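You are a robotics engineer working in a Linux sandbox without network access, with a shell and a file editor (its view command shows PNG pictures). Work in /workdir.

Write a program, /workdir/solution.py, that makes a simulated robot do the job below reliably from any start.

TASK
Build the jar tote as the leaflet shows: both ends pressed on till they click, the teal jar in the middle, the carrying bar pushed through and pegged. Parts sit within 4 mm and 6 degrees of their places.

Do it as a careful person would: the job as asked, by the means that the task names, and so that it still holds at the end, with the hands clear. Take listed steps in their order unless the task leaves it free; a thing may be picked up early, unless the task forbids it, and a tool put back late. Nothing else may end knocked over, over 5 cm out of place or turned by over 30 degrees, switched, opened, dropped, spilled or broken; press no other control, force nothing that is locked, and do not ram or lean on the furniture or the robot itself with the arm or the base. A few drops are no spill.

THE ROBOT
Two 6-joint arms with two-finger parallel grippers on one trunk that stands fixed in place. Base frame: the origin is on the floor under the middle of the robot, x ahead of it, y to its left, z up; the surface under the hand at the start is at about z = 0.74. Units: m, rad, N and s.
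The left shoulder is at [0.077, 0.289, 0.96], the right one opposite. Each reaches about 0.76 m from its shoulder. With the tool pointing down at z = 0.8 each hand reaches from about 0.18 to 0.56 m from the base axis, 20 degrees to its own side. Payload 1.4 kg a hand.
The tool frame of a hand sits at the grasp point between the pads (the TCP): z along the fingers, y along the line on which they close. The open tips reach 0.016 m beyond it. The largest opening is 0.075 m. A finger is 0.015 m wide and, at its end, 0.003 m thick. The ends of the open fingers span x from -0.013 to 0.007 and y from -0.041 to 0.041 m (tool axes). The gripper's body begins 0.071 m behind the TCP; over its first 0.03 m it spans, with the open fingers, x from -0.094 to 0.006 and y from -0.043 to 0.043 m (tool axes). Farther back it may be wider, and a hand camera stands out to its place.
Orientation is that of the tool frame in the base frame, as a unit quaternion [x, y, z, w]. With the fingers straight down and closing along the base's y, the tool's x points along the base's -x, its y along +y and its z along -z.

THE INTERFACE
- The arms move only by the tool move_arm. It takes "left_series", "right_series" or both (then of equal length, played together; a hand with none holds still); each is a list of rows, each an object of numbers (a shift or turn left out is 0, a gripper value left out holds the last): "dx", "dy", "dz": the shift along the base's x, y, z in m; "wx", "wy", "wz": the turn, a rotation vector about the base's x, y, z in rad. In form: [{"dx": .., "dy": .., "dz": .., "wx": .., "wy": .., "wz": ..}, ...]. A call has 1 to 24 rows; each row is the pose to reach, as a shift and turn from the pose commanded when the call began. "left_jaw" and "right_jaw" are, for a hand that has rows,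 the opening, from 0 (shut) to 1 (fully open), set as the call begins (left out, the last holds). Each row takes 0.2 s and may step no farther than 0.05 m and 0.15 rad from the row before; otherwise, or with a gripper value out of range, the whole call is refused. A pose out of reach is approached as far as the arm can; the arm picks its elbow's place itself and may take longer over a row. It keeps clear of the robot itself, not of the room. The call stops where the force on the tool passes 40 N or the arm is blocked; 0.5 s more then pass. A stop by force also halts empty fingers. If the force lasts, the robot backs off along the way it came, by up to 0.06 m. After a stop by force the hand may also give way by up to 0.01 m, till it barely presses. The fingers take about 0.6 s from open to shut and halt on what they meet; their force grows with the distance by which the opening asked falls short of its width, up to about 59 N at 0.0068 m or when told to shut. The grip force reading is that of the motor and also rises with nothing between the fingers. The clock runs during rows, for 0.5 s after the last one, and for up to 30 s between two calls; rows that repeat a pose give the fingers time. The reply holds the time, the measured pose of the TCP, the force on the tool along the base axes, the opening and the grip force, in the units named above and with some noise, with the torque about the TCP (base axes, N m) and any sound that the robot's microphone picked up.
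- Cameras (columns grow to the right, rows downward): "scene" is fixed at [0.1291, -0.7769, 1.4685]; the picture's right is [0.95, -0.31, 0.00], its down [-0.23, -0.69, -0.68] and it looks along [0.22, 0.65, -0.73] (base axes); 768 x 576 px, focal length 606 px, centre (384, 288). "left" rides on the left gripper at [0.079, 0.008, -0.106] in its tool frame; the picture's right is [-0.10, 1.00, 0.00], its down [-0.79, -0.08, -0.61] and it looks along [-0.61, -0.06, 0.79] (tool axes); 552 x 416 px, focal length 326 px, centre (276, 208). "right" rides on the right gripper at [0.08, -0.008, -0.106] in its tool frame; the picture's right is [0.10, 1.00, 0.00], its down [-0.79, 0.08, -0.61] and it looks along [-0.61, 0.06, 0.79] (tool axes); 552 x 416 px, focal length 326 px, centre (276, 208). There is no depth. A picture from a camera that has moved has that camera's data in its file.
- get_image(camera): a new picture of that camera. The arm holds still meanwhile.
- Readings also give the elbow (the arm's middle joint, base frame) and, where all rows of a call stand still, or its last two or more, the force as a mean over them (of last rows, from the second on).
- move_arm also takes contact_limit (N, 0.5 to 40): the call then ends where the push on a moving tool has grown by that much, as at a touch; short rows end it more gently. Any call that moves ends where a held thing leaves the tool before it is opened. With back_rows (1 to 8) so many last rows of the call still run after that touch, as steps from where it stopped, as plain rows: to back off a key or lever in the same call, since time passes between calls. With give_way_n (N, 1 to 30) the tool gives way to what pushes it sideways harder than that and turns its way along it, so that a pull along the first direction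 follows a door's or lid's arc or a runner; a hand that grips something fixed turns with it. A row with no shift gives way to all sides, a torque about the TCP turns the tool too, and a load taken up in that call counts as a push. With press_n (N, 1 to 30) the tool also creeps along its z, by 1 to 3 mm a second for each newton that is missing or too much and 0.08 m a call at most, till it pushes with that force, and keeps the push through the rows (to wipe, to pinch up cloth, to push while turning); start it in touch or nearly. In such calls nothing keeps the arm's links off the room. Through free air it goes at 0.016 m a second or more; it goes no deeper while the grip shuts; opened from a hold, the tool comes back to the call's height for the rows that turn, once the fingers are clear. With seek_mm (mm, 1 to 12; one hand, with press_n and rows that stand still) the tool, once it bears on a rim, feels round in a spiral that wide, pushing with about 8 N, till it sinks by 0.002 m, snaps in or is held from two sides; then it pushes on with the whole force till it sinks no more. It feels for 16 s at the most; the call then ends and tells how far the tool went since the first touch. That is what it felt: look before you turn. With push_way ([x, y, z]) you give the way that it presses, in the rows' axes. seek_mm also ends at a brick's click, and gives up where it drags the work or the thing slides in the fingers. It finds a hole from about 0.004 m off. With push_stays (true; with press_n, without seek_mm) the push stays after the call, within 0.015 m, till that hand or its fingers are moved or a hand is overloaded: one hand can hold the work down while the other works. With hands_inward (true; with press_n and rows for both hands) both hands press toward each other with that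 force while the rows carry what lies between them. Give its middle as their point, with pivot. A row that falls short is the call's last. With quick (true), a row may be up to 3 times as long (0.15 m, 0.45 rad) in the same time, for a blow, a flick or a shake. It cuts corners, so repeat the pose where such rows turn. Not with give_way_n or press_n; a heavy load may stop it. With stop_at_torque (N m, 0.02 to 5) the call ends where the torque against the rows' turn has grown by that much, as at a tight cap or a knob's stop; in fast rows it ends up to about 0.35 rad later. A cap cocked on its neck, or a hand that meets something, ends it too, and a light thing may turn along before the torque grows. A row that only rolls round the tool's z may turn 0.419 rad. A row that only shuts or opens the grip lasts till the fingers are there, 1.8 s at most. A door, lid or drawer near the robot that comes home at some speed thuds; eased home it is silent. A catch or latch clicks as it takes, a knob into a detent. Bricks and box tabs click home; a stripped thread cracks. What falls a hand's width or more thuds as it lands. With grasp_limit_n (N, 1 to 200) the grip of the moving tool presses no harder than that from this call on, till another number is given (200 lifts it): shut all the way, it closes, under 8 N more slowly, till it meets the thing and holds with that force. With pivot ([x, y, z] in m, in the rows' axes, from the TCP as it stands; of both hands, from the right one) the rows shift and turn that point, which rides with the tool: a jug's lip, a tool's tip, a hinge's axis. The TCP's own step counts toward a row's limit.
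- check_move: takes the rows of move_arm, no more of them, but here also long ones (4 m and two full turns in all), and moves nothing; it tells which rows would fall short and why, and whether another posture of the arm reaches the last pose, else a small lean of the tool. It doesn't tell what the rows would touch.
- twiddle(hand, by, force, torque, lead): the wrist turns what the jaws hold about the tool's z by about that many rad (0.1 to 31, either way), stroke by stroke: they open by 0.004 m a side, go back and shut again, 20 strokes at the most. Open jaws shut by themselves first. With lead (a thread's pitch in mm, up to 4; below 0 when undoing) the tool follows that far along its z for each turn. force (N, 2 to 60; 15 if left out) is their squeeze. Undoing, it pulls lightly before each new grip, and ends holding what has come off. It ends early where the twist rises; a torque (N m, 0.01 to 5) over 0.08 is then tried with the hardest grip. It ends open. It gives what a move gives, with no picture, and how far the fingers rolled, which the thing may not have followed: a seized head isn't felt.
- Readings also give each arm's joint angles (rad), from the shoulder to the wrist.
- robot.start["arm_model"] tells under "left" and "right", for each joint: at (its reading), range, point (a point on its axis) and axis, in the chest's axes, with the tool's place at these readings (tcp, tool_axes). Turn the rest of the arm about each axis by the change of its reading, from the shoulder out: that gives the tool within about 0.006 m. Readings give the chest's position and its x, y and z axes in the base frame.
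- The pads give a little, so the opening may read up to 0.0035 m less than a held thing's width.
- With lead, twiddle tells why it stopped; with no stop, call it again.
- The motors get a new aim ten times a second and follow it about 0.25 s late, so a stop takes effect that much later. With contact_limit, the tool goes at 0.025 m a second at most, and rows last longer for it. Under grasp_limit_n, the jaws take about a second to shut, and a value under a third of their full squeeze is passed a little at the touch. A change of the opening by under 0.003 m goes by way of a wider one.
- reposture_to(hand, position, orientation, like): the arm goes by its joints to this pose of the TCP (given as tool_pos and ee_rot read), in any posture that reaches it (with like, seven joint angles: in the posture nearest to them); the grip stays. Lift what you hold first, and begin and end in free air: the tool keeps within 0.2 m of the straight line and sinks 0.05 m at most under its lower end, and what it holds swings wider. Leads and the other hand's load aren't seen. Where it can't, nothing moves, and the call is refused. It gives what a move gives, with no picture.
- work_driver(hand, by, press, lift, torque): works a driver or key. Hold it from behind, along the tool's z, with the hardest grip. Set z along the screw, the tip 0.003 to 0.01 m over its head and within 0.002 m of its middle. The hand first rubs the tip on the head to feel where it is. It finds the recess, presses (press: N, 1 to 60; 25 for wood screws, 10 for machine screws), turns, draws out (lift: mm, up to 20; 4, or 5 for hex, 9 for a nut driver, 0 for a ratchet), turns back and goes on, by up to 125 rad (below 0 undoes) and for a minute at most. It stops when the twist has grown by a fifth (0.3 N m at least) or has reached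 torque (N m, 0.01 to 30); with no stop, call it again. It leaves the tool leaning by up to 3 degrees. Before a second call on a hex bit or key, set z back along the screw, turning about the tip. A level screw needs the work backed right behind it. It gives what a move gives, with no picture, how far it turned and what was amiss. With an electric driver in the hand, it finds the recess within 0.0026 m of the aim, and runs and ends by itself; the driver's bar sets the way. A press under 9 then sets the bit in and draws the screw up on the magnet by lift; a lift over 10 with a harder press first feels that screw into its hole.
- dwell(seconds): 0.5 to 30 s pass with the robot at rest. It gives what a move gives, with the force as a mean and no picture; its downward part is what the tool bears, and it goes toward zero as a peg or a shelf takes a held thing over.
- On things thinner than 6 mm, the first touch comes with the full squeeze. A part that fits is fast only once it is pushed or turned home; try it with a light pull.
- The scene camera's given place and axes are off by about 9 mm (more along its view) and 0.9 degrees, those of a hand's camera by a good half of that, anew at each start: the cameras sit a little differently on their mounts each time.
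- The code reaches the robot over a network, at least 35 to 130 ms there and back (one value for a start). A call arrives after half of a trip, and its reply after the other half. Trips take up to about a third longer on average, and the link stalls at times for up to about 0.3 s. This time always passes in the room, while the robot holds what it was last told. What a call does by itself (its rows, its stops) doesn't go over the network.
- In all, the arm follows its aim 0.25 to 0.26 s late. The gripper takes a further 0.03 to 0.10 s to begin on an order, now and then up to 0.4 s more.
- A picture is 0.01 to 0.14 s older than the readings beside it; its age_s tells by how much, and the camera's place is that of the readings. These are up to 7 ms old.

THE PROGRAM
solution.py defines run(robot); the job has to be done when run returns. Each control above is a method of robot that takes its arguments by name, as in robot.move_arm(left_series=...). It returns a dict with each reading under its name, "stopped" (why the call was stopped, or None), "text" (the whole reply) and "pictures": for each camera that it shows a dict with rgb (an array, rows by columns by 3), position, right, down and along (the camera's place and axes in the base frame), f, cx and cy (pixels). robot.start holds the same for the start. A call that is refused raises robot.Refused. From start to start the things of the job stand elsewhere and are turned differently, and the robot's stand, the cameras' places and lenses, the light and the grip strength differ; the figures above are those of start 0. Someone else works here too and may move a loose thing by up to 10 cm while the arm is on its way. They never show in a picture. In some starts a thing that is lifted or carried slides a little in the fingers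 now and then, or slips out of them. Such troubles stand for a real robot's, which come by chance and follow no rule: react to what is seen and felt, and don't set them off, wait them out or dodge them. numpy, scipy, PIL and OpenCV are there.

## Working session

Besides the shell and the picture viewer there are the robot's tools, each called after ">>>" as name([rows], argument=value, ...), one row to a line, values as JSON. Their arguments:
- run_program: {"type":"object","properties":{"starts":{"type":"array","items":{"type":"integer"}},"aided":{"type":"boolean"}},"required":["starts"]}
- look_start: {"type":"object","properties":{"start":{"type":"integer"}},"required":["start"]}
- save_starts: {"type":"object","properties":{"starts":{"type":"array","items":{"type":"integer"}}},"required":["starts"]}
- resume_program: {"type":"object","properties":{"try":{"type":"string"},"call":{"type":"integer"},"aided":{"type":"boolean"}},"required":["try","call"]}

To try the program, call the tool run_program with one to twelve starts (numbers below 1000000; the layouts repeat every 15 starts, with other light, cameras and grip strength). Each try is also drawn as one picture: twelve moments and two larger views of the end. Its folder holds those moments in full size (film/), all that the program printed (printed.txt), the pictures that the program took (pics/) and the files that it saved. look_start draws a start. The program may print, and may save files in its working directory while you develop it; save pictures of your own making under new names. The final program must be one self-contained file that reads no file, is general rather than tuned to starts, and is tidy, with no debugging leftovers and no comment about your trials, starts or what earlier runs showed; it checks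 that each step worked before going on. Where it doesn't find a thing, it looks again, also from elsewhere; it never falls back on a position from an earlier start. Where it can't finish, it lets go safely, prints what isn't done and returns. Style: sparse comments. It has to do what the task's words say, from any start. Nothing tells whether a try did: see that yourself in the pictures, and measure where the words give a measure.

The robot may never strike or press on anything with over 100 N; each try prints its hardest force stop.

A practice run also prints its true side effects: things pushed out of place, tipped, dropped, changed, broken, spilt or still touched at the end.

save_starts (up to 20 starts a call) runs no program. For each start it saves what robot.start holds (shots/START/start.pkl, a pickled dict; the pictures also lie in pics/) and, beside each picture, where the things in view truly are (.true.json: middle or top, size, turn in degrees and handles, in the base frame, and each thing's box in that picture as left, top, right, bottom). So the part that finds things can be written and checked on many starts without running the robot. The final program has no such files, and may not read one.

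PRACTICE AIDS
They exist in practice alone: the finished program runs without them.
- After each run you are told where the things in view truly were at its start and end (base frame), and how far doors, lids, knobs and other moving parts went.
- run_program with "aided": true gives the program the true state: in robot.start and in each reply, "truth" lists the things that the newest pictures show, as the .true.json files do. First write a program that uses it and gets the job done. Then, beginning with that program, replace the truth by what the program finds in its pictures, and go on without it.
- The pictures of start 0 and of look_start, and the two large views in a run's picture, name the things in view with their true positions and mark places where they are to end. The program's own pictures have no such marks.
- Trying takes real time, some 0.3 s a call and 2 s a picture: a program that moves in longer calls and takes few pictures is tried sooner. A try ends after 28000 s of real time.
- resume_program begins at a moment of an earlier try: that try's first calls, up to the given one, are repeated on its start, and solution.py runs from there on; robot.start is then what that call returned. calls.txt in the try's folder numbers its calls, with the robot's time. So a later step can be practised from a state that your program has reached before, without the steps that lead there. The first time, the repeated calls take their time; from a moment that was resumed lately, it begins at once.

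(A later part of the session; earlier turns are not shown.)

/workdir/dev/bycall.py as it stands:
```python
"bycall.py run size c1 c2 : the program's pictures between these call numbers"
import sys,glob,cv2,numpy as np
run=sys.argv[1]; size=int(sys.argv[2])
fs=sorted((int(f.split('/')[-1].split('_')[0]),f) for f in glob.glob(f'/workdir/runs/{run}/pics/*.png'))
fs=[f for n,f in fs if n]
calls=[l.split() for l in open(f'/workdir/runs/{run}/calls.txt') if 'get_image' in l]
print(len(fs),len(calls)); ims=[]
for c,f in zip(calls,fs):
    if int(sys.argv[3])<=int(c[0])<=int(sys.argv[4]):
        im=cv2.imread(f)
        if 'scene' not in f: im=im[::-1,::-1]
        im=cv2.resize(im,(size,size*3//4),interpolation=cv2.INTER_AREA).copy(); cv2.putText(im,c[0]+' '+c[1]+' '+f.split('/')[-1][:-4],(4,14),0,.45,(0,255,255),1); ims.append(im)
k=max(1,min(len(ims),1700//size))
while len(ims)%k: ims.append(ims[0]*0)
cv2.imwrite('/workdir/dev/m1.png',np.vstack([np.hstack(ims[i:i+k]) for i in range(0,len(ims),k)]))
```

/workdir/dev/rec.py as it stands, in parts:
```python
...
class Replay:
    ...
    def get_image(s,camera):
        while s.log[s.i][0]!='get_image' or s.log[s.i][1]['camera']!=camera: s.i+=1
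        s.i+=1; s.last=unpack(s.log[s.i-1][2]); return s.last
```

View /workdir/dev/m1.png

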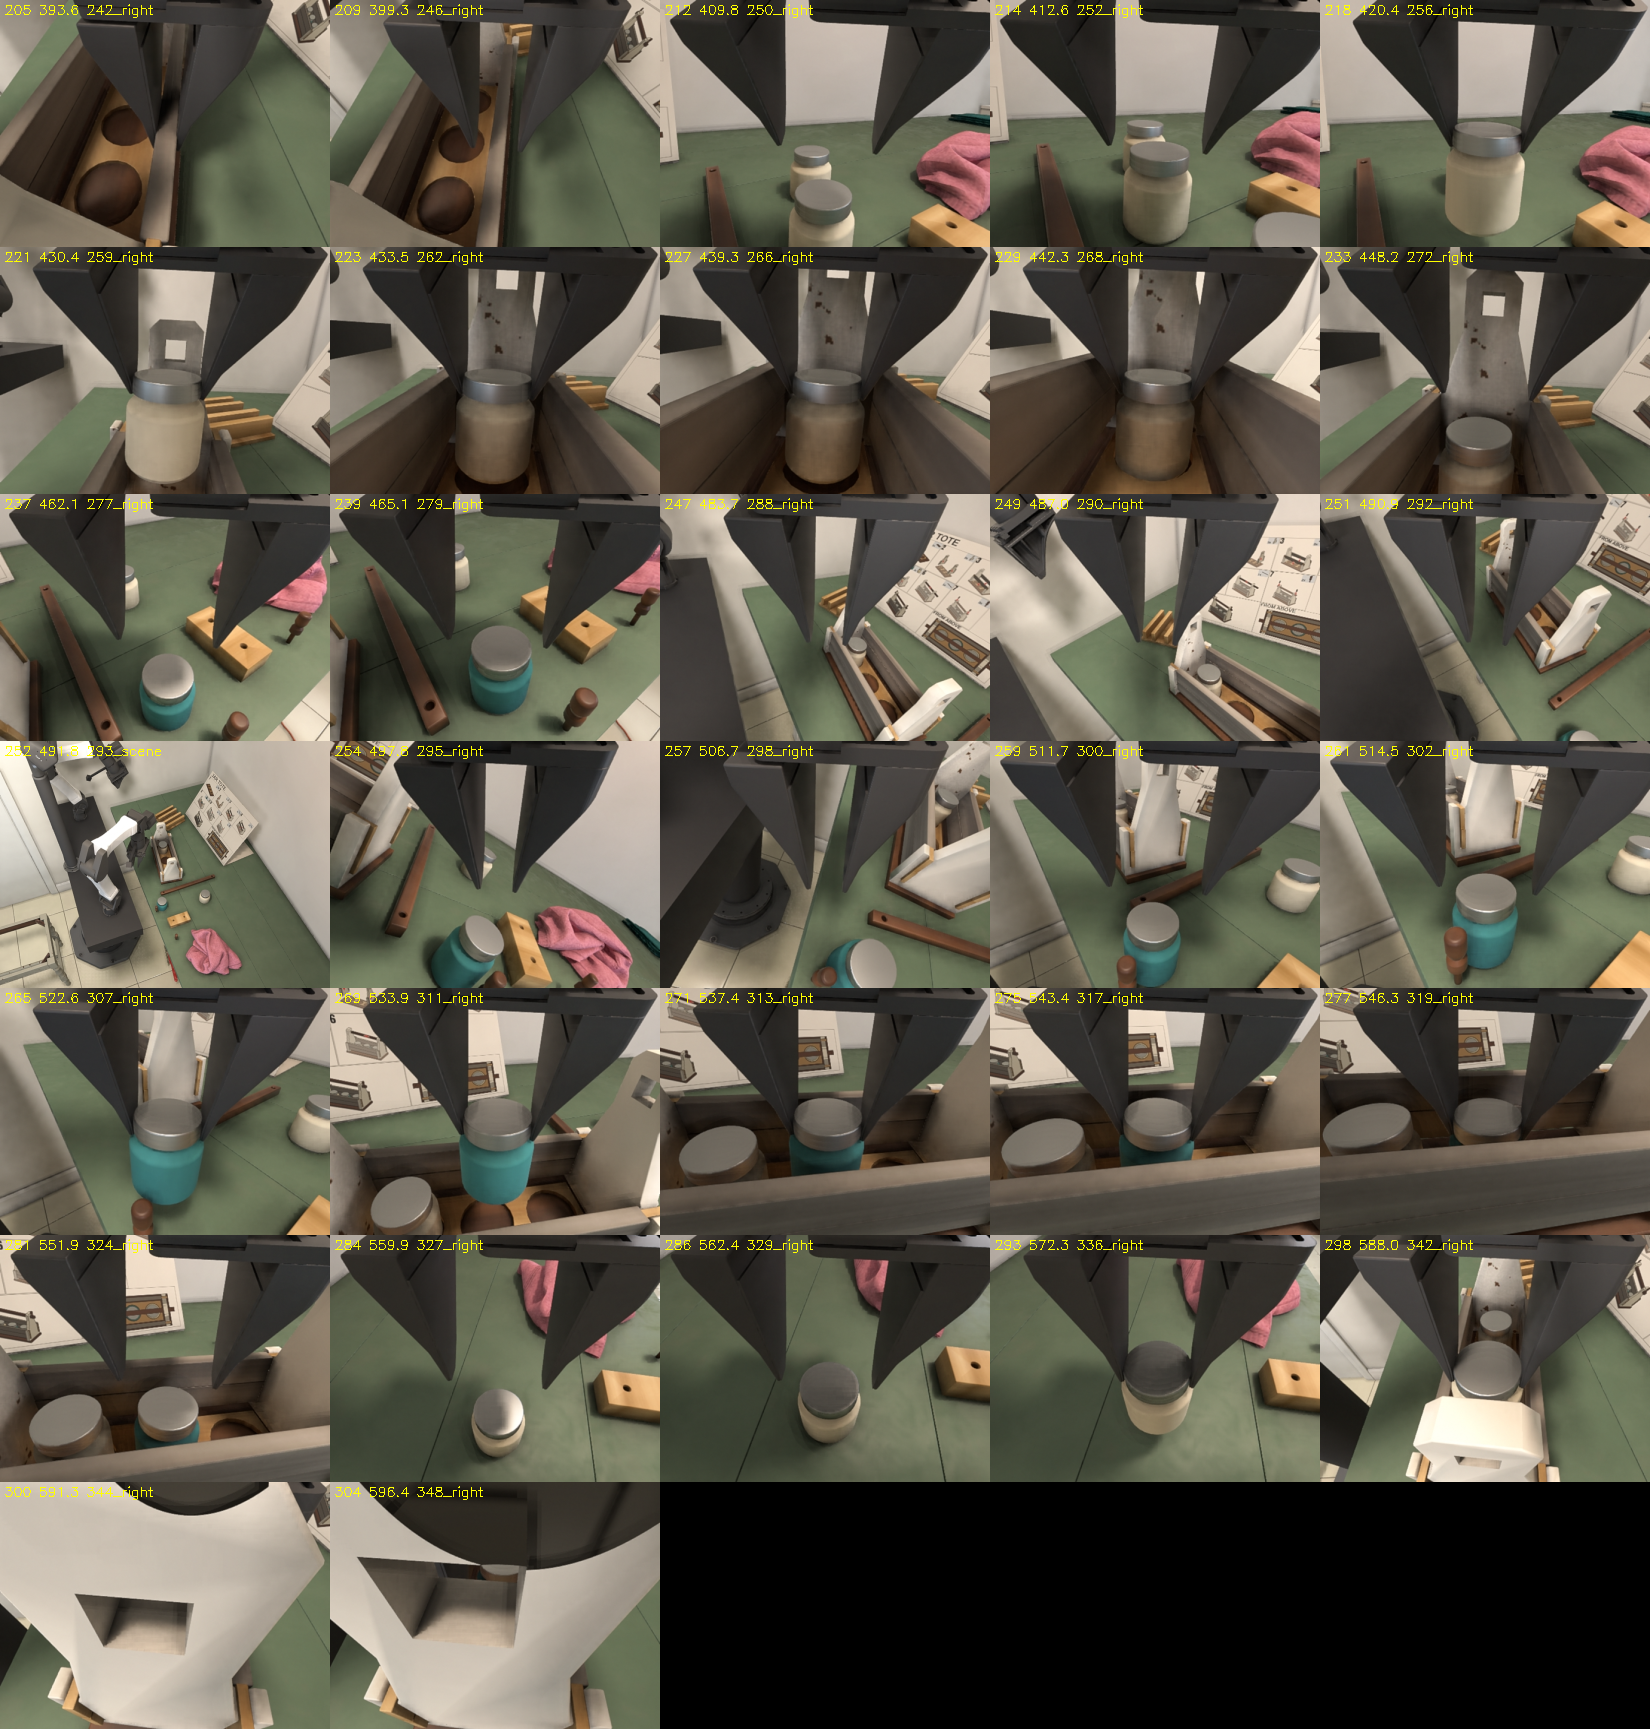

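```bash
cd /workdir/dev; python bycall.py 053_start407 410 309 335; cp m1.png m2.png; ls ../runs/053_start407/film; python - <<'EOF'
import cv2,numpy as np,glob
d='/workdir/runs/053_start407/'
ims=[cv2.imread(d+'pics/%s_right.png'%n)[::-1,::-1] for n in (300,302,307)]
a=np.hstack(ims); b=cv2.imread('m2.png'); b=cv2.resize(b,(a.shape[1],int(b.shape[0]*a.shape[1]/b.shape[1])))
cv2.imwrite('m1.png',np.vstack([a,b]))
EOF
sed -n '258,272p' ../runs/053_start407/calls.txt
```

```text
592 592
00_0s.png
01_104s.png
02_273s.png
03_648s.png
04_936s.png
05_1344s.png
06_1877s.png
07_2115s.png
08_2389s.png
09_2697s.png
10_3015s.png
11_3359s.png
258 511.6 s move_arm
259 511.7 s get_image
260 514.3 s move_arm
261 514.5 s get_image
262 517.2 s move_arm
263 519.1 s move_arm
264 522.5 s move_arm
265 522.6 s get_image
266 528.1 s move_arm
267 532.7 s move_arm
268 533.8 s move_arm
269 533.9 s get_image
270 537.2 s move_arm
271 537.4 s get_image
272 540.0 s move_arm
```

View /workdir/dev/m1.png

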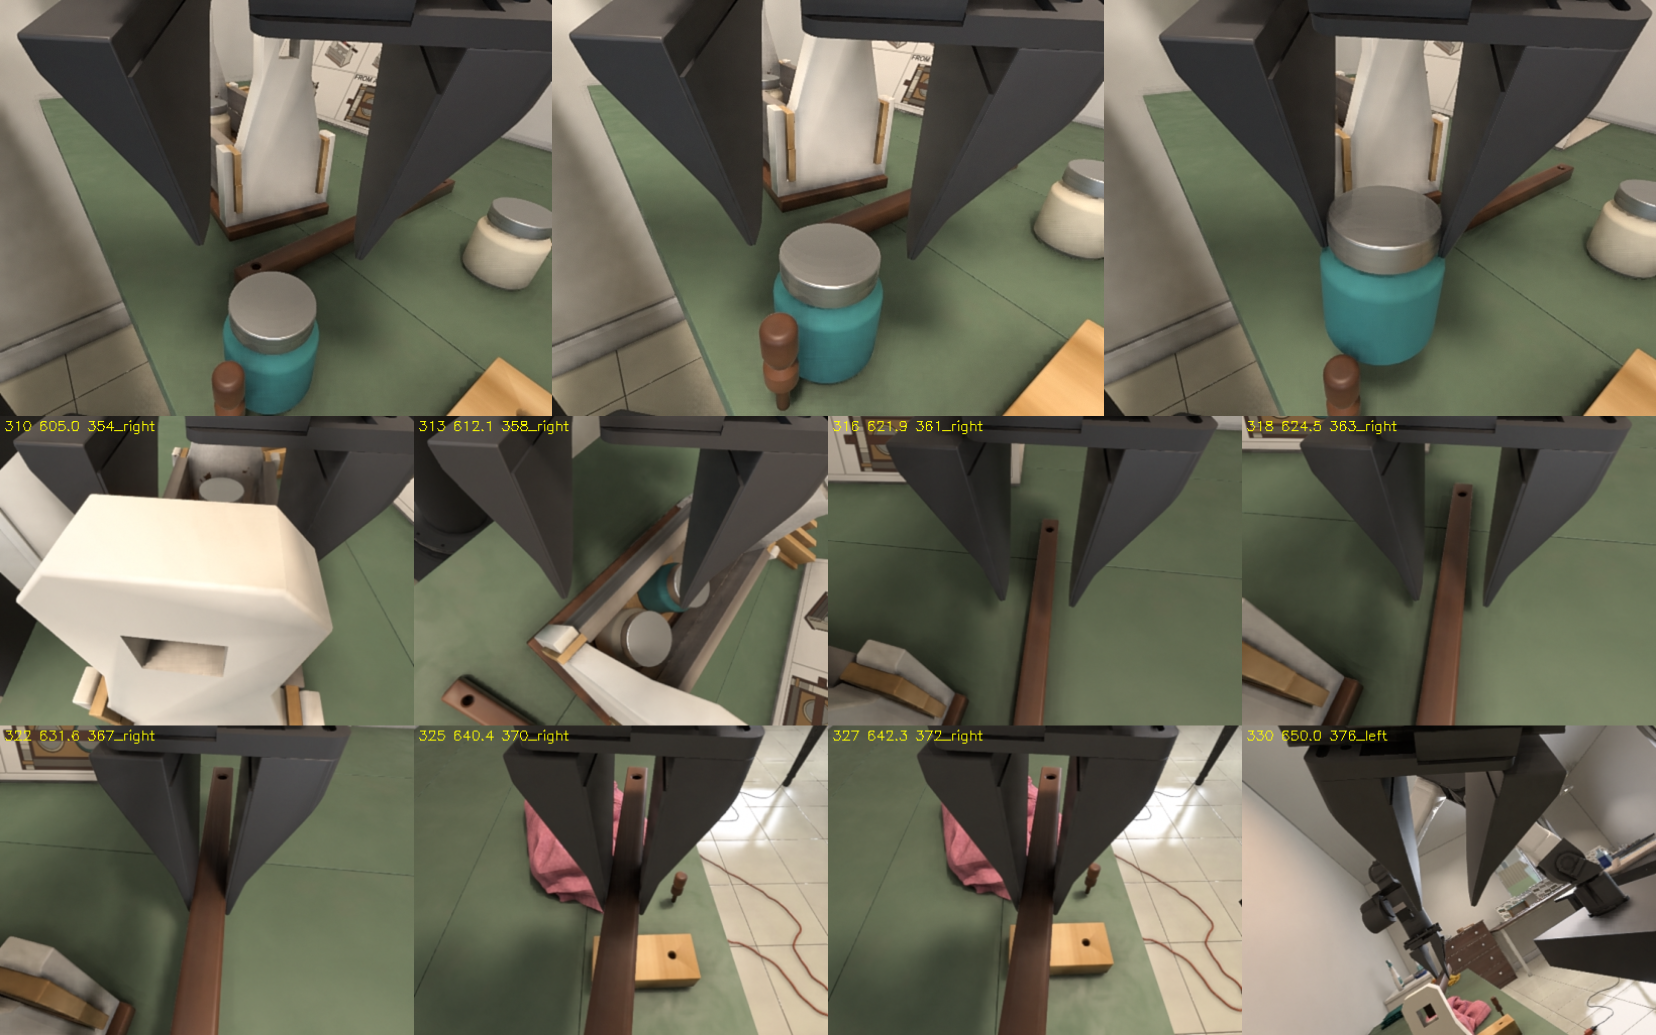

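```bash
cd /workdir/dev; python bycall.py 053_start407 410 336 376; cp m1.png m2.png; python - <<'EOF'
import cv2,numpy as np,glob
d='/workdir/runs/053_start407/film/'
ims=[cv2.imread(d+n) for n in ('02_273s.png','03_648s.png','04_936s.png')]
print(ims[0].shape)
H,W=ims[0].shape[:2]
a=np.hstack([cv2.resize(i[int(.45*H):,int(.3*W):int(.75*W)],(546,500),interpolation=cv2.INTER_CUBIC) for i in ims]); b=cv2.imread('m2.png'); b=cv2.resize(b,(a.shape[1],int(b.shape[0]*a.shape[1]/b.shape[1])))
cv2.imwrite('m1.png',np.vstack([a,b]))
EOF
```

```text
592 592
(400, 640, 3)
```

View /workdir/dev/m1.png

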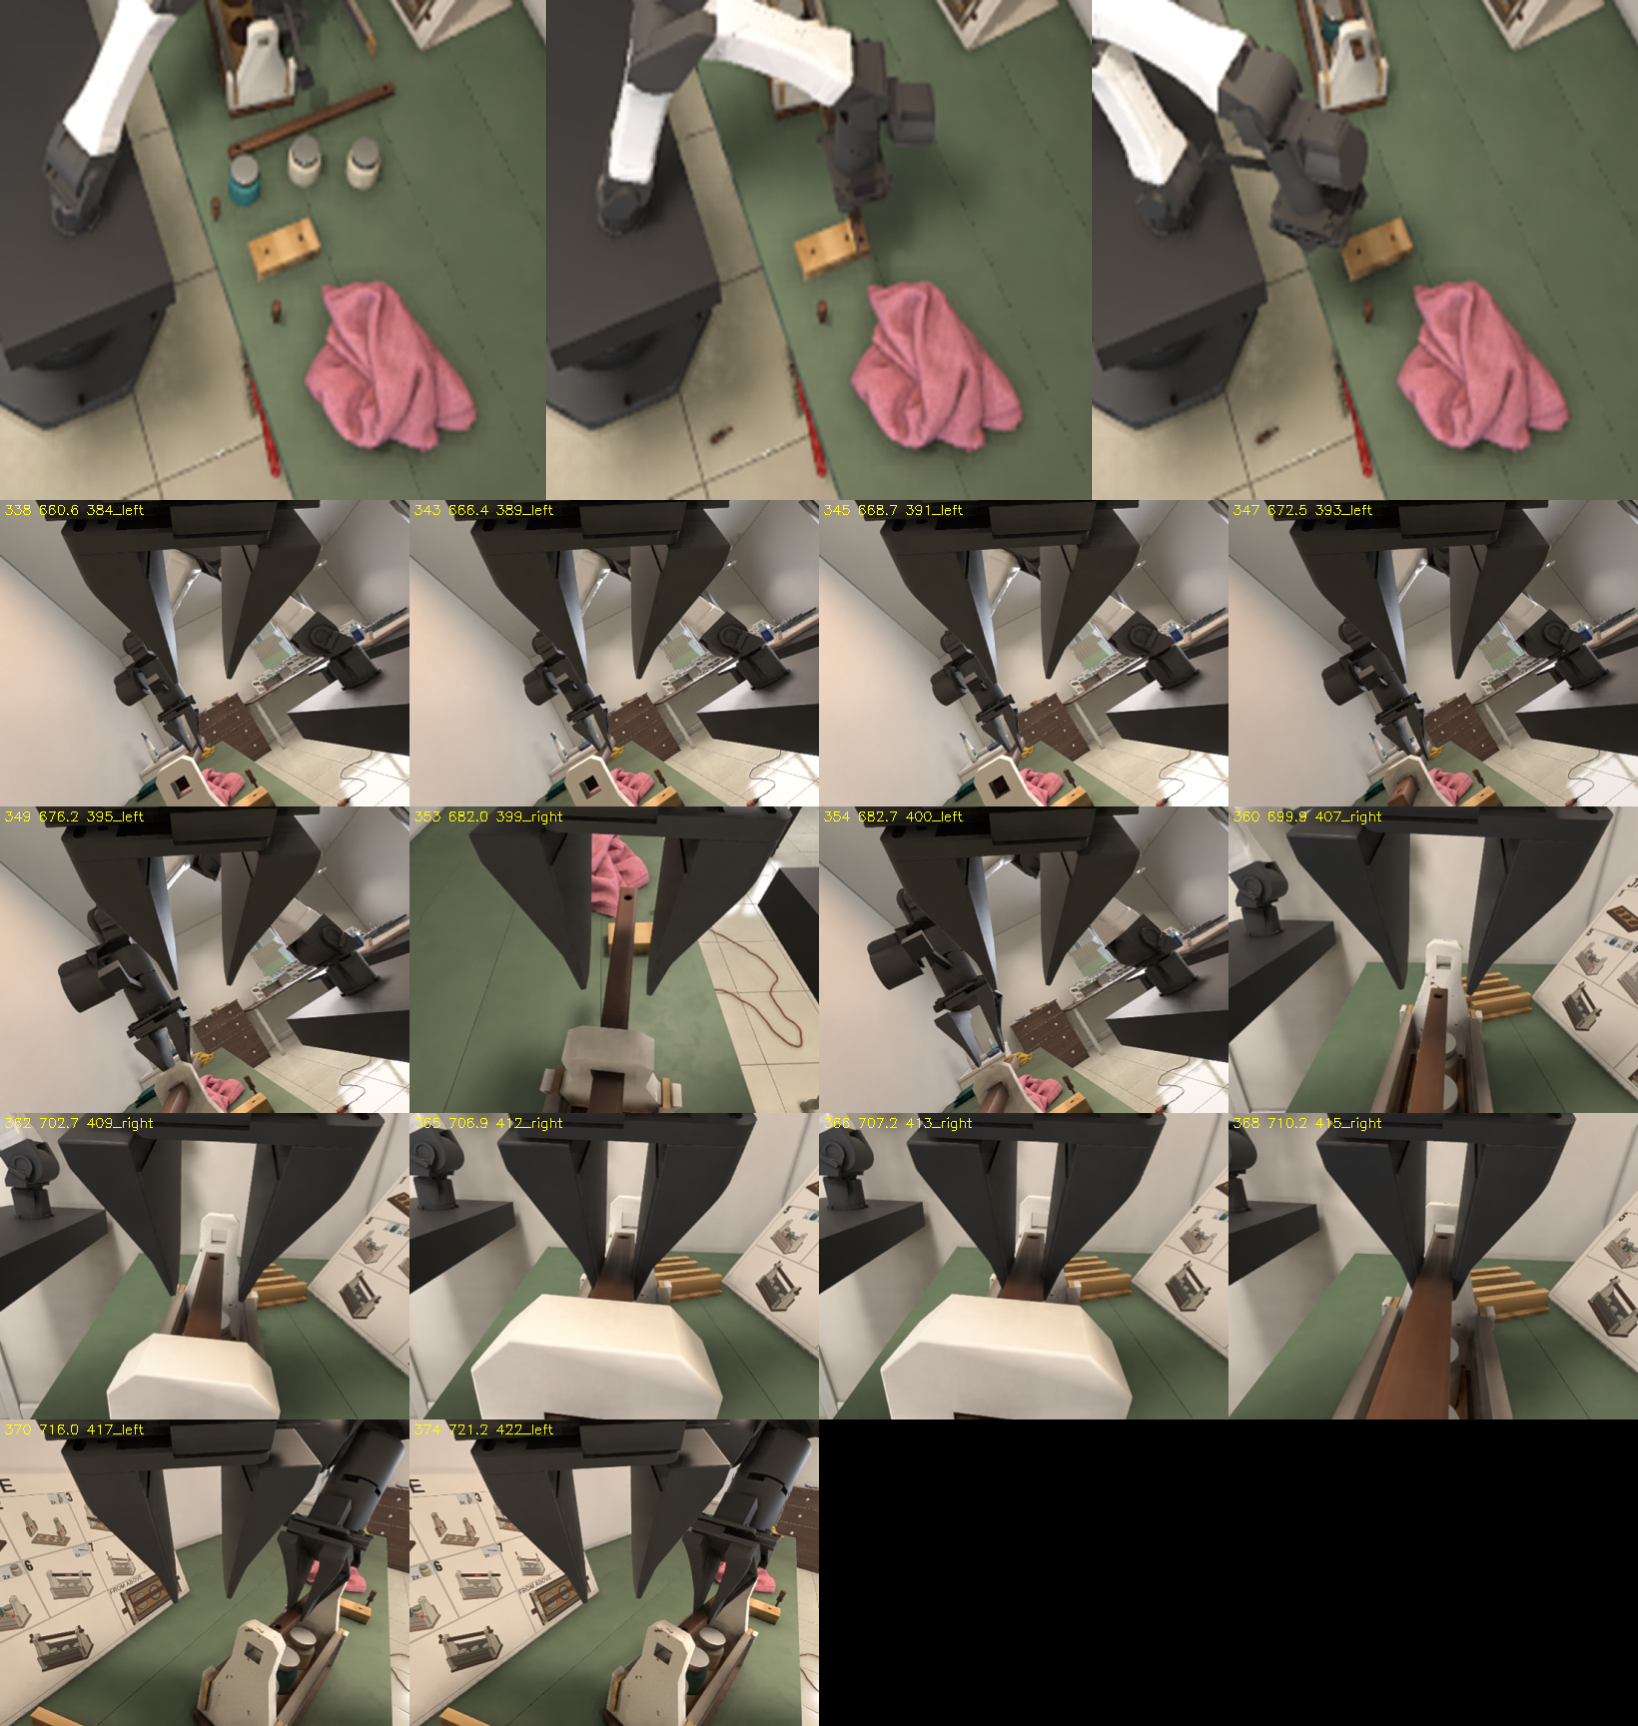

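```bash
cd /workdir; cat > solution.py <<'EOF'
def run(robot):
    s = robot.start
    print({k: s[k] for k in s if k.startswith("right_t") or k == "time"})
    r = robot.get_image(camera="scene")
    print([t for t in r["truth"] if "peg" in str(t) or "jar" in str(t)])
EOF
cat src/e_arm.py | sed -n 60,330p
```

```text
            gain = self.P @ H.T @ np.linalg.inv(np.eye(6) + information @ H @ self.P @ H.T)
            step = gain @ (information @ (miss + H @ total) + pull) - total
            total += step
            for each in self.members:
                each.correct(step[each.slot])
            if abs(step).max() < 0.004:
                break
        self.P -= gain @ information @ H @ self.P
        self.P = (self.P + self.P.T) / 2

    def attach(self, thing, parent):
        twist, T = self.sway(thing) - self.sway(parent), thing.pose()
        thing.parent, thing.place = parent, inv(pose_of(parent)) @ T
        self.restate(thing.slot, np.linalg.solve(thing.sway(), twist))

    def restate(self, slot, rows):
        change = np.eye(len(self.P))
        change[slot] = rows
        self.P = change @ self.P @ change.T


class Thing:
    """A body whose place is given in its parent: the table (None), a hand or another thing."""

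    def __init__(self, kind, shape, place, parent=None):
        self.kind, self.shape, self.place, self.parent = kind, shape, place, parent
        self.hits = self.misses = self.clearest = self.holes = 0
        self.site, self.askew = None, False

    def pose(self):
        return self.place if self.parent is None else self.parent.pose() @ self.place

    def middle(self):
        return carry(self.pose(), self.shape.middle)

    def sway(self):
        frame = pose(carry(self.place, self.shape.middle))
        return adjoint(frame if self.parent is None else self.parent.pose() @ frame)

    def correct(self, step):
        if step.any():
            self.place = shifted(turned(self.place, step[3:], carry(self.place, self.shape.middle)), step[:3])


class Camera:
    def __init__(self, name, picture, arm=None):
        self.name, self.parent, self.lens = name, arm, Lens(picture)
        self.given = self.place = camera_pose(picture) if arm is None else inv(arm.chain.first) @ camera_pose(picture)
        self.table = table_tone(picture)

    def pose(self):
        return self.place if self.parent is None else self.parent.pose() @ self.place

    def sway(self):
        return adjoint(self.pose())

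    def correct(self, step):
        self.place = self.place @ screw(step)


# ---------------------------------------------------------------- the arms

ROW = ("dx", "dy", "dz", "wx", "wy", "wz")
WIDEST = 0.075
PAD = np.array([-1, 0, 8]) * MM
STIFFNESS = np.array([80, 80, 80, 10, 10, 10])
TRAIL = np.array([5, 3, 4.5, 5.5, 5.5, 5.5]) * 0.001
TRAIL_BY_WEIGHT = np.array([0, 1.2, 1, 3.5, 10, 0]) * 0.001
PLAY = 0.003
FINEST = 0.0008
ARM_BALLS = 16
STRAY = 0.002
# About how far each joint moves the hand, in metres a radian.
LEVERS = np.array([0.4, 0.4, 0.35, 0.22, 0.2, 0.15])


class Arm:
    """Moves in true joint angles, which differ from the readings by errors that the belief learns."""

    def __init__(self, robot, hand, belief):
        self.robot, self.hand, self.belief = robot, hand, belief
        self.chain = Chain(robot.start, hand)
        self.parent = self.held = None
        self.reply, self.heard = robot.start, ""
        self.opening = robot.start[hand + "_grip_width"]
        self.read = self.aim = self.chain.solve(self.chain.first)
        self.side, self.shunned, self.adrift = np.zeros(6), [], 0
        self.rest = np.array([0 if hand == "left" else -0.8, -0.35, 0.45, -0.5, 0, 0])
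        # Rows: joint offsets, sag under weight, play in the gears, the unexplained rest, base and tool offsets.
        self.errors = np.zeros((6, 6))
        self.errors[0] = np.array([0, 0.4, -0.3, 0, 0, 0]) * DEG
        self.errors[1] = np.array([0, 0.06, 0.03, 0.3, 0.5, 0]) * DEG
        self.errors[2] = np.array([-2.5, 0, 0, -0.5, -1, -1]) * 0.001
        self.errors[4, 4], self.now = -DEG, None
        self.errors[4, [0, 2]] = gap(self.pose(), self.chain.first)[[0, 2]] + MM
        belief.join(self, np.r_[np.array([0.4, 0.5, 0.5, 2.2, 1.3, 2.2, 0, 0.08, 0.12, 0.3, 0.5, 0.3]) * DEG,
                                np.array([1, 0.5, 0.5, 1.5, 1.5, 2]) * 0.001, np.full(6, STRAY),
                                doubt((2, 2.5, 1.5), (0.2, 0.4, 0.3)), doubt((0.7, 0.3, 1.5), 0.2)])
        # The readings are zeroed so that the tool starts near its read place, whatever the joints' offsets.
        drift = (adjoint(pose(-self.chain.first[:3, 3])) @ belief.sway(self))[[0, 2]]
        drift[:, self.slot[24:27]] *= -1
        belief.restate(self.slot[[24, 26]], -drift)
        self.camera = Camera(hand, robot.start["pictures"][hand], self)
        belief.join(self.camera, doubt((4, 5, 6), 0.4))
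        # For each joint, how far the command lies off the reading: on average, and more while it moves.
        self.trail = np.c_[np.zeros(6), TRAIL]
        self.trail_doubt = np.tile(np.diag([0.005, 0.002]) ** 2, (6, 1, 1))
        self.correct(np.zeros(36))

    def correct(self, step):
        self.errors = self.errors + step.reshape(6, 6)
        self.now = None

    def factors(self, read, side):
        return np.stack(np.broadcast_arrays(1, self.chain.weight(read), side, 1), -2)

    def state(self):
        if self.now is None:
            factors = self.factors(self.read, self.side)
            q = self.read + (factors * self.errors[:4]).sum(0)
            self.now = q, self.tool(q), factors
        return self.now

    def joints(self):
        return self.state()[0]

    def pose(self):
        return self.state()[1]

    def base(self):
        foot = pose(self.chain.points[0])
        return foot @ screw(self.errors[4]) @ inv(foot)

    def tool(self, q):
        return self.base() @ self.chain.tool(q) @ screw(self.errors[5])

    def solve(self, T):
        return self.chain.solve(inv(self.base()) @ T @ screw(-self.errors[5]))

    def bend(self, q):
        fore = self.chain.points[3] - self.chain.points[2]
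        return q[..., 2] + np.arctan2(fore[0], fore[2])

    def room(self, q):
        """How far, in rad, the joints stay from their limits and the elbow from straight."""
        read = q - self.errors[0]
        room = np.minimum(np.minimum(read - self.chain.low, self.chain.high - read).min(-1), (self.bend(q) - 0.2) / 2)
        return np.nan_to_num(np.minimum(room, 1.4 - abs(q[..., 4])), nan=-1)

    def sway(self):
        q, T, factors = self.state()
        twists = adjoint(self.base()) @ self.chain.twists(q)
        return np.hstack([twists * row for row in factors] + [adjoint(pose(self.chain.points[0])), adjoint(T)])

    def balls(self, q, opening):
        """Balls that fill the arm and then the hand, at each of the joint angles q."""
        frames, p = self.base() @ self.chain.links(q), self.chain.points
        hand = hand_balls(round(opening / MM))
        parts = [(frames[:, 1], np.linspace(p[1], p[2], 6), 0.052),
                 (frames[:, 2], np.linspace(p[2] + 0.055 * EZ, p[3], 6), 0.038),
                 (frames[:, 3], p[4] + np.array([(0.05, 0, 0.01), (0.07, 0, 0.01), (0, 0, 0), (0, 0, 0.045)]), 0.037),
                 (frames[:, 5] @ self.chain.home @ screw(self.errors[5]), hand[:, :3], hand[:, 3])]
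        found = []
        for T, centres, radius in parts:
            centres = centres @ T[:, :3, :3].transpose(0, 2, 1) + T[:, None, :3, 3]
            found.append(np.dstack([centres, np.broadcast_to(radius, centres.shape[:2])]))
        return np.concatenate(found, 1)

    def note(self, T):
        read = self.chain.solve(T)
        if np.isnan(read).any():
            return
        change = read - self.read
        keep = np.exp(-norm(change) / 0.5)
        self.belief.loosen(self.slot[18:24], np.full(6, STRAY * np.sqrt(1 - keep ** 2)), keep)
        self.errors[3] *= keep
        self.side = np.clip(self.side + change / PLAY, -1, 1)
        self.read, self.now = read, None

    def send(self, rows, jaw=None, **options):
        options[self.hand + "_series"] = [dict(zip(ROW, map(float, row))) for row in rows]
        if jaw is not None:
            options[self.hand + "_jaw"] = float(np.clip(jaw / WIDEST, 0, 1))
        try:
            self.reply = self.robot.move_arm(**options)
        except self.robot.Refused as refusal:
            raise Trouble(f"the {self.hand} arm refused a move: {refusal}") from None
        self.opening = self.reply[self.hand + "_grip_width"]
        self.heard += str(self.reply.get("heard") or "")
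        self.note(pose(self.reply[self.hand + "_tool_pos"],
                       Rotation.from_quat(self.reply[self.hand + "_ee_rot"]).as_matrix()))

    def grip(self, opening, **options):
        self.send(np.zeros((5, 6)), opening, **options)

    def leading(self, goals, ways):
        """The command that brings the joints to these readings when they come the given ways."""
        return goals + self.trail[:, 0] + (self.trail[:, 1] + TRAIL_BY_WEIGHT * abs(self.chain.weight(goals))) * ways

    def halt(self, path):
        """The robot has cut a move short. Where it met a fixed thing, that posture is shunned from now on."""
        self.aim, self.adrift = self.read, 0 if self.reply["stopped"] else 3
        self.trail_doubt[:, 0, 0] += 0.01 ** 2
        if "robot's body" in self.reply["text"] or "was blocked" in self.reply["text"]:
            ahead = path[norm(path - self.joints()).argmin():][:3][-1]
            self.shunned.append(self.joints() + 0.1 * unit(ahead - self.joints()))
        raise Trouble(f"the {self.hand} arm was stopped: {self.reply['stopped'] or 'out of reach'}")

    def drive(self, path, push=None, free=True, jaw=None):
        """Follows true joint angles, one set a row, leading each joint by what its friction takes.

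        push holds for each row a force and torque, about the base origin, that the tool is to exert.
        """
        if self.room(path).min() < min(self.room(self.joints()), 0) - 0.15 or self.bend(path[-1]) < 0.15:
            raise Trouble(f"out of the {self.hand} arm's reach")
        steps = np.diff(path, axis=0, prepend=self.joints()[None])
        ways = np.array(list(itertools.accumulate(steps / FINEST, lambda a, b: np.clip(a + b, -1, 1),
                                                  initial=np.zeros(6)))[1:])
        sides = np.where(abs(ways) > 0.9, ways, self.side)
        goals = path - (self.factors(path - self.errors[0], sides) * self.errors[:4]).sum(-2)
        aims = self.leading(goals, ways)
        if push is not None:
            aims += np.einsum("nij,ni->nj", self.chain.twists(path), push) / STIFFNESS
        aims = np.r_[self.aim[None], aims]
        tools = self.chain.tool(aims)
        rows = [max(norm(step[:3]) / 0.042, norm(step[3:]) / 0.13) for step in map(gap, tools, tools[1:])]
        rows[0] = max(rows[0], abs(aims[1] - aims[0]).sum() / 0.07)
        aims = np.concatenate([np.linspace(a, b, int(count) + 2)[1:] for a, b, count in zip(aims, aims[1:], rows)])
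        for first in range(0, len(aims), 20):
            chunk, origin = aims[first:first + 20], self.chain.tool(self.aim)
            self.send([gap(origin, T) for T in self.chain.tool(chunk)], jaw)
            self.aim = chunk[-1]
            if self.reply["stopped"] or "out of reach" in self.reply["text"]:
                self.halt(path)
        self.side, self.now = np.where(abs(ways[-1]) > 0.9, sides[-1], self.side), None
        self.trail_doubt[:, 0, 0] += 0.001 ** 2 + (0.002 * min(norm(steps).sum(), 1)) ** 2
        if free and self.adrift:
            # After a row out of reach, the pose that the robot counts from is known only roughly.
            self.aim = self.aim + (self.read - goals[-1]) / (4 - self.adrift)
            self.adrift -= 1
        elif free:
            terms = np.c_[np.ones(6), ways[-1]] * (abs(ways[-1]) > 0.9)[:, None]
            miss = np.clip(goals[-1] - self.read, -0.04, 0.04)
            lever = np.einsum("jab,jb->ja", self.trail_doubt, terms)
            gain = lever / ((lever * terms).sum(1, keepdims=True) + 0.004 ** 2)
            self.trail = np.clip(self.trail + gain * miss[:, None], -0.04, 0.04)
            self.trail_doubt -= gain[:, :, None] * lever[:, None]

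    def line(self, start, goal, pace=0.03, last=0.002):
        """Joint angles along a straight joint move, eased at both ends; pace is in metres a row."""
        step = gap(self.tool(start), self.tool(goal))
        length = max(norm(step[:3]), 0.3 * norm(step[3:]), 0.35 * abs(goal - start).max(), 1e-6)
        marks, stride = [length], last
        while marks[-1] > stride:
            marks.append(marks[-1] - stride)
            stride = min(1.7 * stride, pace, max(marks[-1] / 2, min(0.012, pace)))
        return start + np.outer(marks[::-1], goal - start) / length

    def follow(self, way, jaw=None):
        legs = [self.line(a, b, last=0.008) for a, b in zip(way[:-2], way[1:-1])] + [self.line(*way[-2:])]
        self.drive(np.concatenate(legs), jaw=jaw)

    def straight(self, start, goal, pace=0.01, last=0.001):
        """Joint angles along a straight move of the tool."""
        first, second = self.solve(start), self.solve(goal)
        if np.isnan([first, second]).any():
            raise Trouble(f"out of the {self.hand} arm's reach")
        shares = (self.line(first, second, pace, last) - first) @ (second - first) / max(norm(second - first) ** 2, 1e-18)
        return self.solve(np.array([stepped(start, share * gap(start, goal)) for share in shares]))
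```

>>> resume_program(try="053_start407", call=266, aided=true)

```text
start 407: the program ran to its end; ended at 528 s after 1 calls; force stops 0; side effects: tt peg0 on the floor; tt jar1 is still touched; picture: runs/054_start407/film.png
truly, at the start (base frame, m): tote floor middle [0.411, -0.065, 0.751], turned -98.0 degrees; turned peg middle [0.264, -0.322, 0.766], turned 137.0 degrees; turned peg middle [0.299, -0.486, 0.766], turned 41.0 degrees; side slat middle [0.526, -0.049, 0.754], turned -81.0 degrees; side slat middle [0.597, -0.046, 0.754], turned -86.0 degrees; side slat middle [0.279, 0.177, 0.754], turned -92.0 degrees; side slat middle [0.421, 0.22, 0.754], turned -83.0 degrees; painted jar middle [0.506, -0.341, 0.77], turned 32.0 degrees; painted jar middle [0.321, -0.298, 0.77], turned 6.0 degrees; painted jar middle [0.421, -0.304, 0.77], turned -2.0 degrees; carrying bar middle [0.464, -0.24, 0.748], turned 0.0 degrees; tote end middle [0.53, 0.246, 0.833], turned -72.0 degrees; tote end middle [0.552, 0.179, 0.833], turned -72.0 degrees; peg block middle [0.345, -0.405, 0.754], turned -90.0 degrees; slotted stand middle [0.541, 0.213, 0.758], turned -72.0 degrees
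truly, at the end (base frame, m): tote floor middle [0.411, -0.065, 0.751], turned -98.0 degrees; turned peg middle [0.163, -0.329, 0.007], turned 96.0 degrees; turned peg middle [0.299, -0.486, 0.766], turned 41.0 degrees; side slat middle [0.453, -0.071, 0.78], turned -97.0 degrees; side slat middle [0.454, -0.071, 0.808], turned -98.0 degrees; side slat middle [0.368, -0.059, 0.78], turned -98.0 degrees; side slat middle [0.368, -0.059, 0.808], turned -98.0 degrees; painted jar middle [0.506, -0.341, 0.77], turned 32.0 degrees; painted jar middle [0.298, -0.22, 0.903], turned -36.0 degrees; painted jar middle [0.419, 0.002, 0.782], turned 117.0 degrees; carrying bar middle [0.464, -0.24, 0.748], turned 0.0 degrees; tote end middle [0.426, 0.049, 0.838], turned -98.0 degrees; tote end middle [0.395, -0.179, 0.838], turned -98.0 degrees; peg block middle [0.345, -0.405, 0.754], turned -90.0 degrees; slotted stand middle [0.541, 0.213, 0.758], turned -72.0 degrees; small pink t-shirt middle [0.422, -0.606, 0.766]
{'time': 528.1, 'right_tool_pos': [0.2995, -0.221, 0.9339]}
[{'name': 'turned peg', 'centre': [0.163, -0.329, 0.007], 'size': [0.014, 0.014, 0.053], 'yaw': 96.0, 'tilt': 90, 'foot_top_z': [0.0, 0.014]}, {'name': 'turned peg', 'centre': [0.299, -0.486, 0.766], 'size': [0.014, 0.014, 0.053], 'yaw': 41.0, 'tilt': 0, 'foot_top_z': [0.74, 0.793]}, {'name': 'painted jar', 'centre': [0.506, -0.341, 0.77], 'size': [0.05, 0.05, 0.06], 'yaw': 32.0, 'tilt': 0, 'foot_top_z': [0.74, 0.8]}, {'name': 'painted jar', 'centre': [0.298, -0.22, 0.903], 'size': [0.05, 0.05, 0.06], 'yaw': -36.0, 'tilt': 9, 'foot_top_z': [0.868, 0.939]}, {'name': 'painted jar', 'centre': [0.419, 0.002, 0.782], 'size': [0.05, 0.05, 0.06], 'yaw': 117.0, 'tilt': 0, 'foot_top_z': [0.752, 0.812]}, {'name':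 'peg block', 'centre': [0.345, -0.405, 0.754], 'size': [0.045, 0.1, 0.028], 'yaw': -90.0, 'tilt': 0, 'foot_top_z': [0.74, 0.768]}]
```

```bash
cd /workdir; cp solution.py dev/x_peek.py; cp final_053.py solution.py
```

```text
(no output)
```

```bash
cd /workdir; cat src/c_shapes.py | sed -n 1,135p; grep -n "probes" src/*.py | grep -v c_shapes
```

```text
# ---------------------------------------------------------------- shapes, drawn in millimetres

GREEN, DARK, LIGHT, WHITE, GREY, TEAL, BLACK = range(7)


def circle(radius, z, x=0.0, y=0.0, sides=24):
    a = np.arange(sides) * 2 * np.pi / sides
    return np.c_[x + radius * np.cos(a), y + radius * np.sin(a), np.full(sides, z)]


def oblong(x0, x1, y0, y1, z):
    return [(x0, y0, z), (x1, y0, z), (x1, y1, z), (x0, y1, z)]


def mirrored(half):
    return half + [(-y, z) for y, z in half[::-1]]


class Shape:
    """Edges to match in pictures, and convex lumps that hide things and stand in the way."""

    def __init__(self):
        self.edges, self.lumps = [], []

    def loft(self, rings, paint, solid=True, bevel=0):
        """A skin over rings that run anticlockwise round its axis; clockwise ones make a hole."""
        rings = np.array(rings, float) * MM
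        ahead = np.roll(rings, -1, 1)
        sides = unit(np.cross((ahead - rings)[:-1] + (ahead - rings)[1:], np.diff(rings, axis=0)))
        cap = np.broadcast_to(unit(rings[-1].mean(0) - rings[0].mean(0)), rings[:1].shape)
        faces = np.concatenate([-cap, sides, cap])
        for a, b, left, right in ((rings, ahead, faces[:-1], faces[1:]),
                                  (rings[:-1], rings[1:], np.roll(sides, 1, 1), sides)):
            for row in np.concatenate([a, b, left, right], -1).reshape(-1, 12):
                self.edges.append(np.r_[row, paint, bevel * MM])
        if solid:
            step = 2 if rings.shape[1] > 12 else 1
            self.lumps += [(np.r_[a[::step], b[::step]], paint) for a, b in zip(rings, rings[1:])]
        return self

    def box(self, x0, x1, y0, y1, z0, z1, paint, bevel=0):
        return self.loft([oblong(x0, x1, y0, y1, z) for z in (z0, z1)], paint, bevel=bevel)

    def lathe(self, profile, paint, x=0.0, y=0.0, sides=24):
        return self.loft([circle(r, z, x, y, sides) for r, z in profile], paint)

    def bore(self, radius, z0, z1, paint, x=0.0, y=0.0):
        return self.loft([circle(radius, z, x, y)[::-1] for z in (z0, z1)], paint, solid=False)

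    def plate(self, outline, half, paint, solid=True):
        return self.loft([[(x, y, z) for y, z in outline] for x in (-half, half)], paint, solid)

    def join(self, other, shift):
        self.edges += [row + np.r_[shift, shift, np.zeros(8)] for row in other.edges]
        self.lumps += [(points + shift, paint) for points, paint in other.lumps]
        return self

    def done(self, spacing=0.005):
        edges = np.array(self.edges)
        pieces = np.ceil(norm(edges[:, 3:6] - edges[:, :3]) / 0.012).astype(int)
        self.group = np.repeat(np.arange(len(edges)), pieces)
        edges = edges[self.group]
        self.step = (edges[:, 3:6] - edges[:, :3]) / pieces[self.group, None]
        self.start = edges[:, :3] + self.step * np.concatenate([np.arange(n) for n in pieces])[:, None]
        self.left, self.right, self.paint = edges[:, 6:9], edges[:, 9:12], edges[:, 12].astype(int)
        self.sharp, self.bevel = (self.left * self.right).sum(1) < 0.6, edges[:, 13]
        hulls = [ConvexHull(points) for points, _ in self.lumps]
        planes = [np.unique(np.round(hull.equations, 6), axis=0) for hull in hulls]
        most = max(map(len, planes))
        self.planes = np.array([np.r_[p, np.repeat(p[:1], most - len(p), 0)] for p in planes])
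        self.corners = np.unique(np.concatenate([points for points, _ in self.lumps]), axis=0)
        self.low, self.high = self.corners.min(0), self.corners.max(0)
        self.middle, self.radius = (self.low + self.high) / 2, norm(self.high - self.low) / 2
        self.bounds = np.c_[np.r_[np.eye(3), -np.eye(3)], np.r_[-self.high, self.low]][None]
        self.sprinkle(hulls, spacing)
        return self

    def sprinkle(self, hulls, spacing):
        rng, dots = np.random.default_rng(0), []
        for hull, (_, paint) in zip(hulls, self.lumps):
            corners = hull.points[hull.simplices]
            area = norm(np.cross(corners[:, 1] - corners[:, 0], corners[:, 2] - corners[:, 0]))
            face = rng.choice(len(area), int(hull.area / spacing ** 2) + 1, p=area / area.sum())
            points = np.einsum("nc,ncd->nd", rng.dirichlet([1, 1, 1], len(face)), corners[face])
            dots.append(np.c_[points, hull.equations[face, :3], np.full(len(face), paint)])
        dots = rng.permutation(np.concatenate(dots))
        dots = dots[self.distance(dots[:, :3] + 0.2 * MM * dots[:, 3:6]) > 0]
        self.dots, self.normals, self.dot_paint = dots[:, :3], dots[:, 3:6], dots[:, 6].astype(int)
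        cloud = np.r_[self.corners, self.dots]
        self.tree, self.spacing = KDTree(cloud), spacing
        chosen, apart = [], norm(cloud - self.middle)
        for _ in range(48):
            chosen.append(cloud[apart.argmax()])
            apart = np.minimum(apart, norm(cloud - chosen[-1]))
        self.probes = np.array(chosen)

    def distance(self, points):
        planes = self.planes.reshape(-1, 4)
        return (points @ planes[:, :3].T + planes[:, 3]).reshape(-1, *self.planes.shape[:2]).max(2).min(1)

    def apart(self, points):
        """The distance, truer off edges and corners than the planes alone give it."""
        planes = self.distance(points)
        rounded = np.sqrt(np.maximum(self.tree.query(points)[0] ** 2 - 2 * self.spacing ** 2, 0))
        return np.where(planes > 0, np.maximum(planes, rounded), planes)

    def hides(self, eye, points, grow):
        hidden = np.ones(len(points), bool)
        for planes in (self.bounds, self.planes):
            outside = planes[..., :3] @ eye + planes[..., 3] - grow
            rate = ((points[hidden] - eye) @ planes.reshape(-1, 4)[:, :3].T).reshape(-1, *outside.shape) + 1e-12
            t = -outside / rate
            hidden[hidden] = (np.where(rate < 0, t, 0).max(2) < np.where(rate > 0, t, 1).min(2)).any(1)
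            if not hidden.any():
                break
        return hidden


class Cluster:
    """Shapes, each at its place, that are matched in pictures as one."""

    def __init__(self, members):
        self.members = [(shape, inv(T)) for shape, T in members]
        for name in ("start", "dots", "probes"):
            setattr(self, name, np.concatenate([carry(T, getattr(shape, name)) for shape, T in members]))
        for name in ("step", "left", "right", "normals"):
            setattr(self, name, np.concatenate([getattr(shape, name) @ T[:3, :3].T for shape, T in members]))
        for name in ("paint", "sharp", "bevel", "dot_paint"):
            setattr(self, name, np.concatenate([getattr(shape, name) for shape, _ in members]))
        self.group = np.concatenate([shape.group + 600 * i for i, (shape, _) in enumerate(members)])
        mixed = np.random.default_rng(0).permutation(len(self.dots))[:4000]
        self.dots, self.normals, self.dot_paint = self.dots[mixed], self.normals[mixed], self.dot_paint[mixed]
        self.middle = (self.probes.min(0) + self.probes.max(0)) / 2
        self.radius = norm(self.probes - self.middle).max() + 0.005

src/f_world.py:96:        return (abs(carry(inv(floor.pose()) @ thing.pose(), thing.shape.probes)[:, :2]) < (0.13, 0.055)).all(1).any()
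src/f_world.py:234:            if not riding and view.frames(carry(inv(eye) @ thing.pose(), thing.shape.probes)).sum() + len(self.riders(thing)) > 0:
src/f_world.py:313:            probes = load.shape.probes @ tools[:, :3, :3].transpose(0, 2, 1) + tools[:, None, :3, 3]
src/f_world.py:314:            limits.append((norm(probes[:, :, None] - balls[:, None, :12, :3]) - balls[:, None, :12, 3]).min((1, 2)) + 0.01)
src/f_world.py:315:            balls = np.concatenate([balls, np.dstack([probes, np.zeros(probes.shape[:2])])], 1)
src/f_world.py:351:        points = arm.held.shape.probes @ places[:, :3, :3].transpose(0, 2, 1) + places[:, None, :3, 3]
src/f_world.py:471:        points = carry(thing.pose(), thing.shape.probes[:2])
src/g_find.py:111:        return self.world.spare(carry(trial.pose(), trial.shape.probes), np.zeros(48), [trial]).min() < 0.02
src/g_find.py:118:        ring = carry(trial.pose(), trial.shape.probes) + circle(0.012, 0, sides=48)
src/g_find.py:148:            tips = carry(inv(floor.pose()) @ thing.pose(), thing.shape.probes[:2])
src/g_find.py:175:        flat_pose, probes = levelled(thing), thing.shape.probes
src/g_find.py:176:        off = (carry(thing.pose(), probes) - carry(flat_pose, probes))[:, 2]
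src/h_grasp.py:249:                load=carry(T @ site.hover, SHAPES[site.kind].probes), ease=ease))
src/h_grasp.py:279:    points = thing.shape.probes @ places[:, :3, :3].transpose(0, 2, 1) + places[:, None, :3, 3]
src/h_grasp.py:324:                                                     load=carry(frames[i], thing.shape.probes))
```

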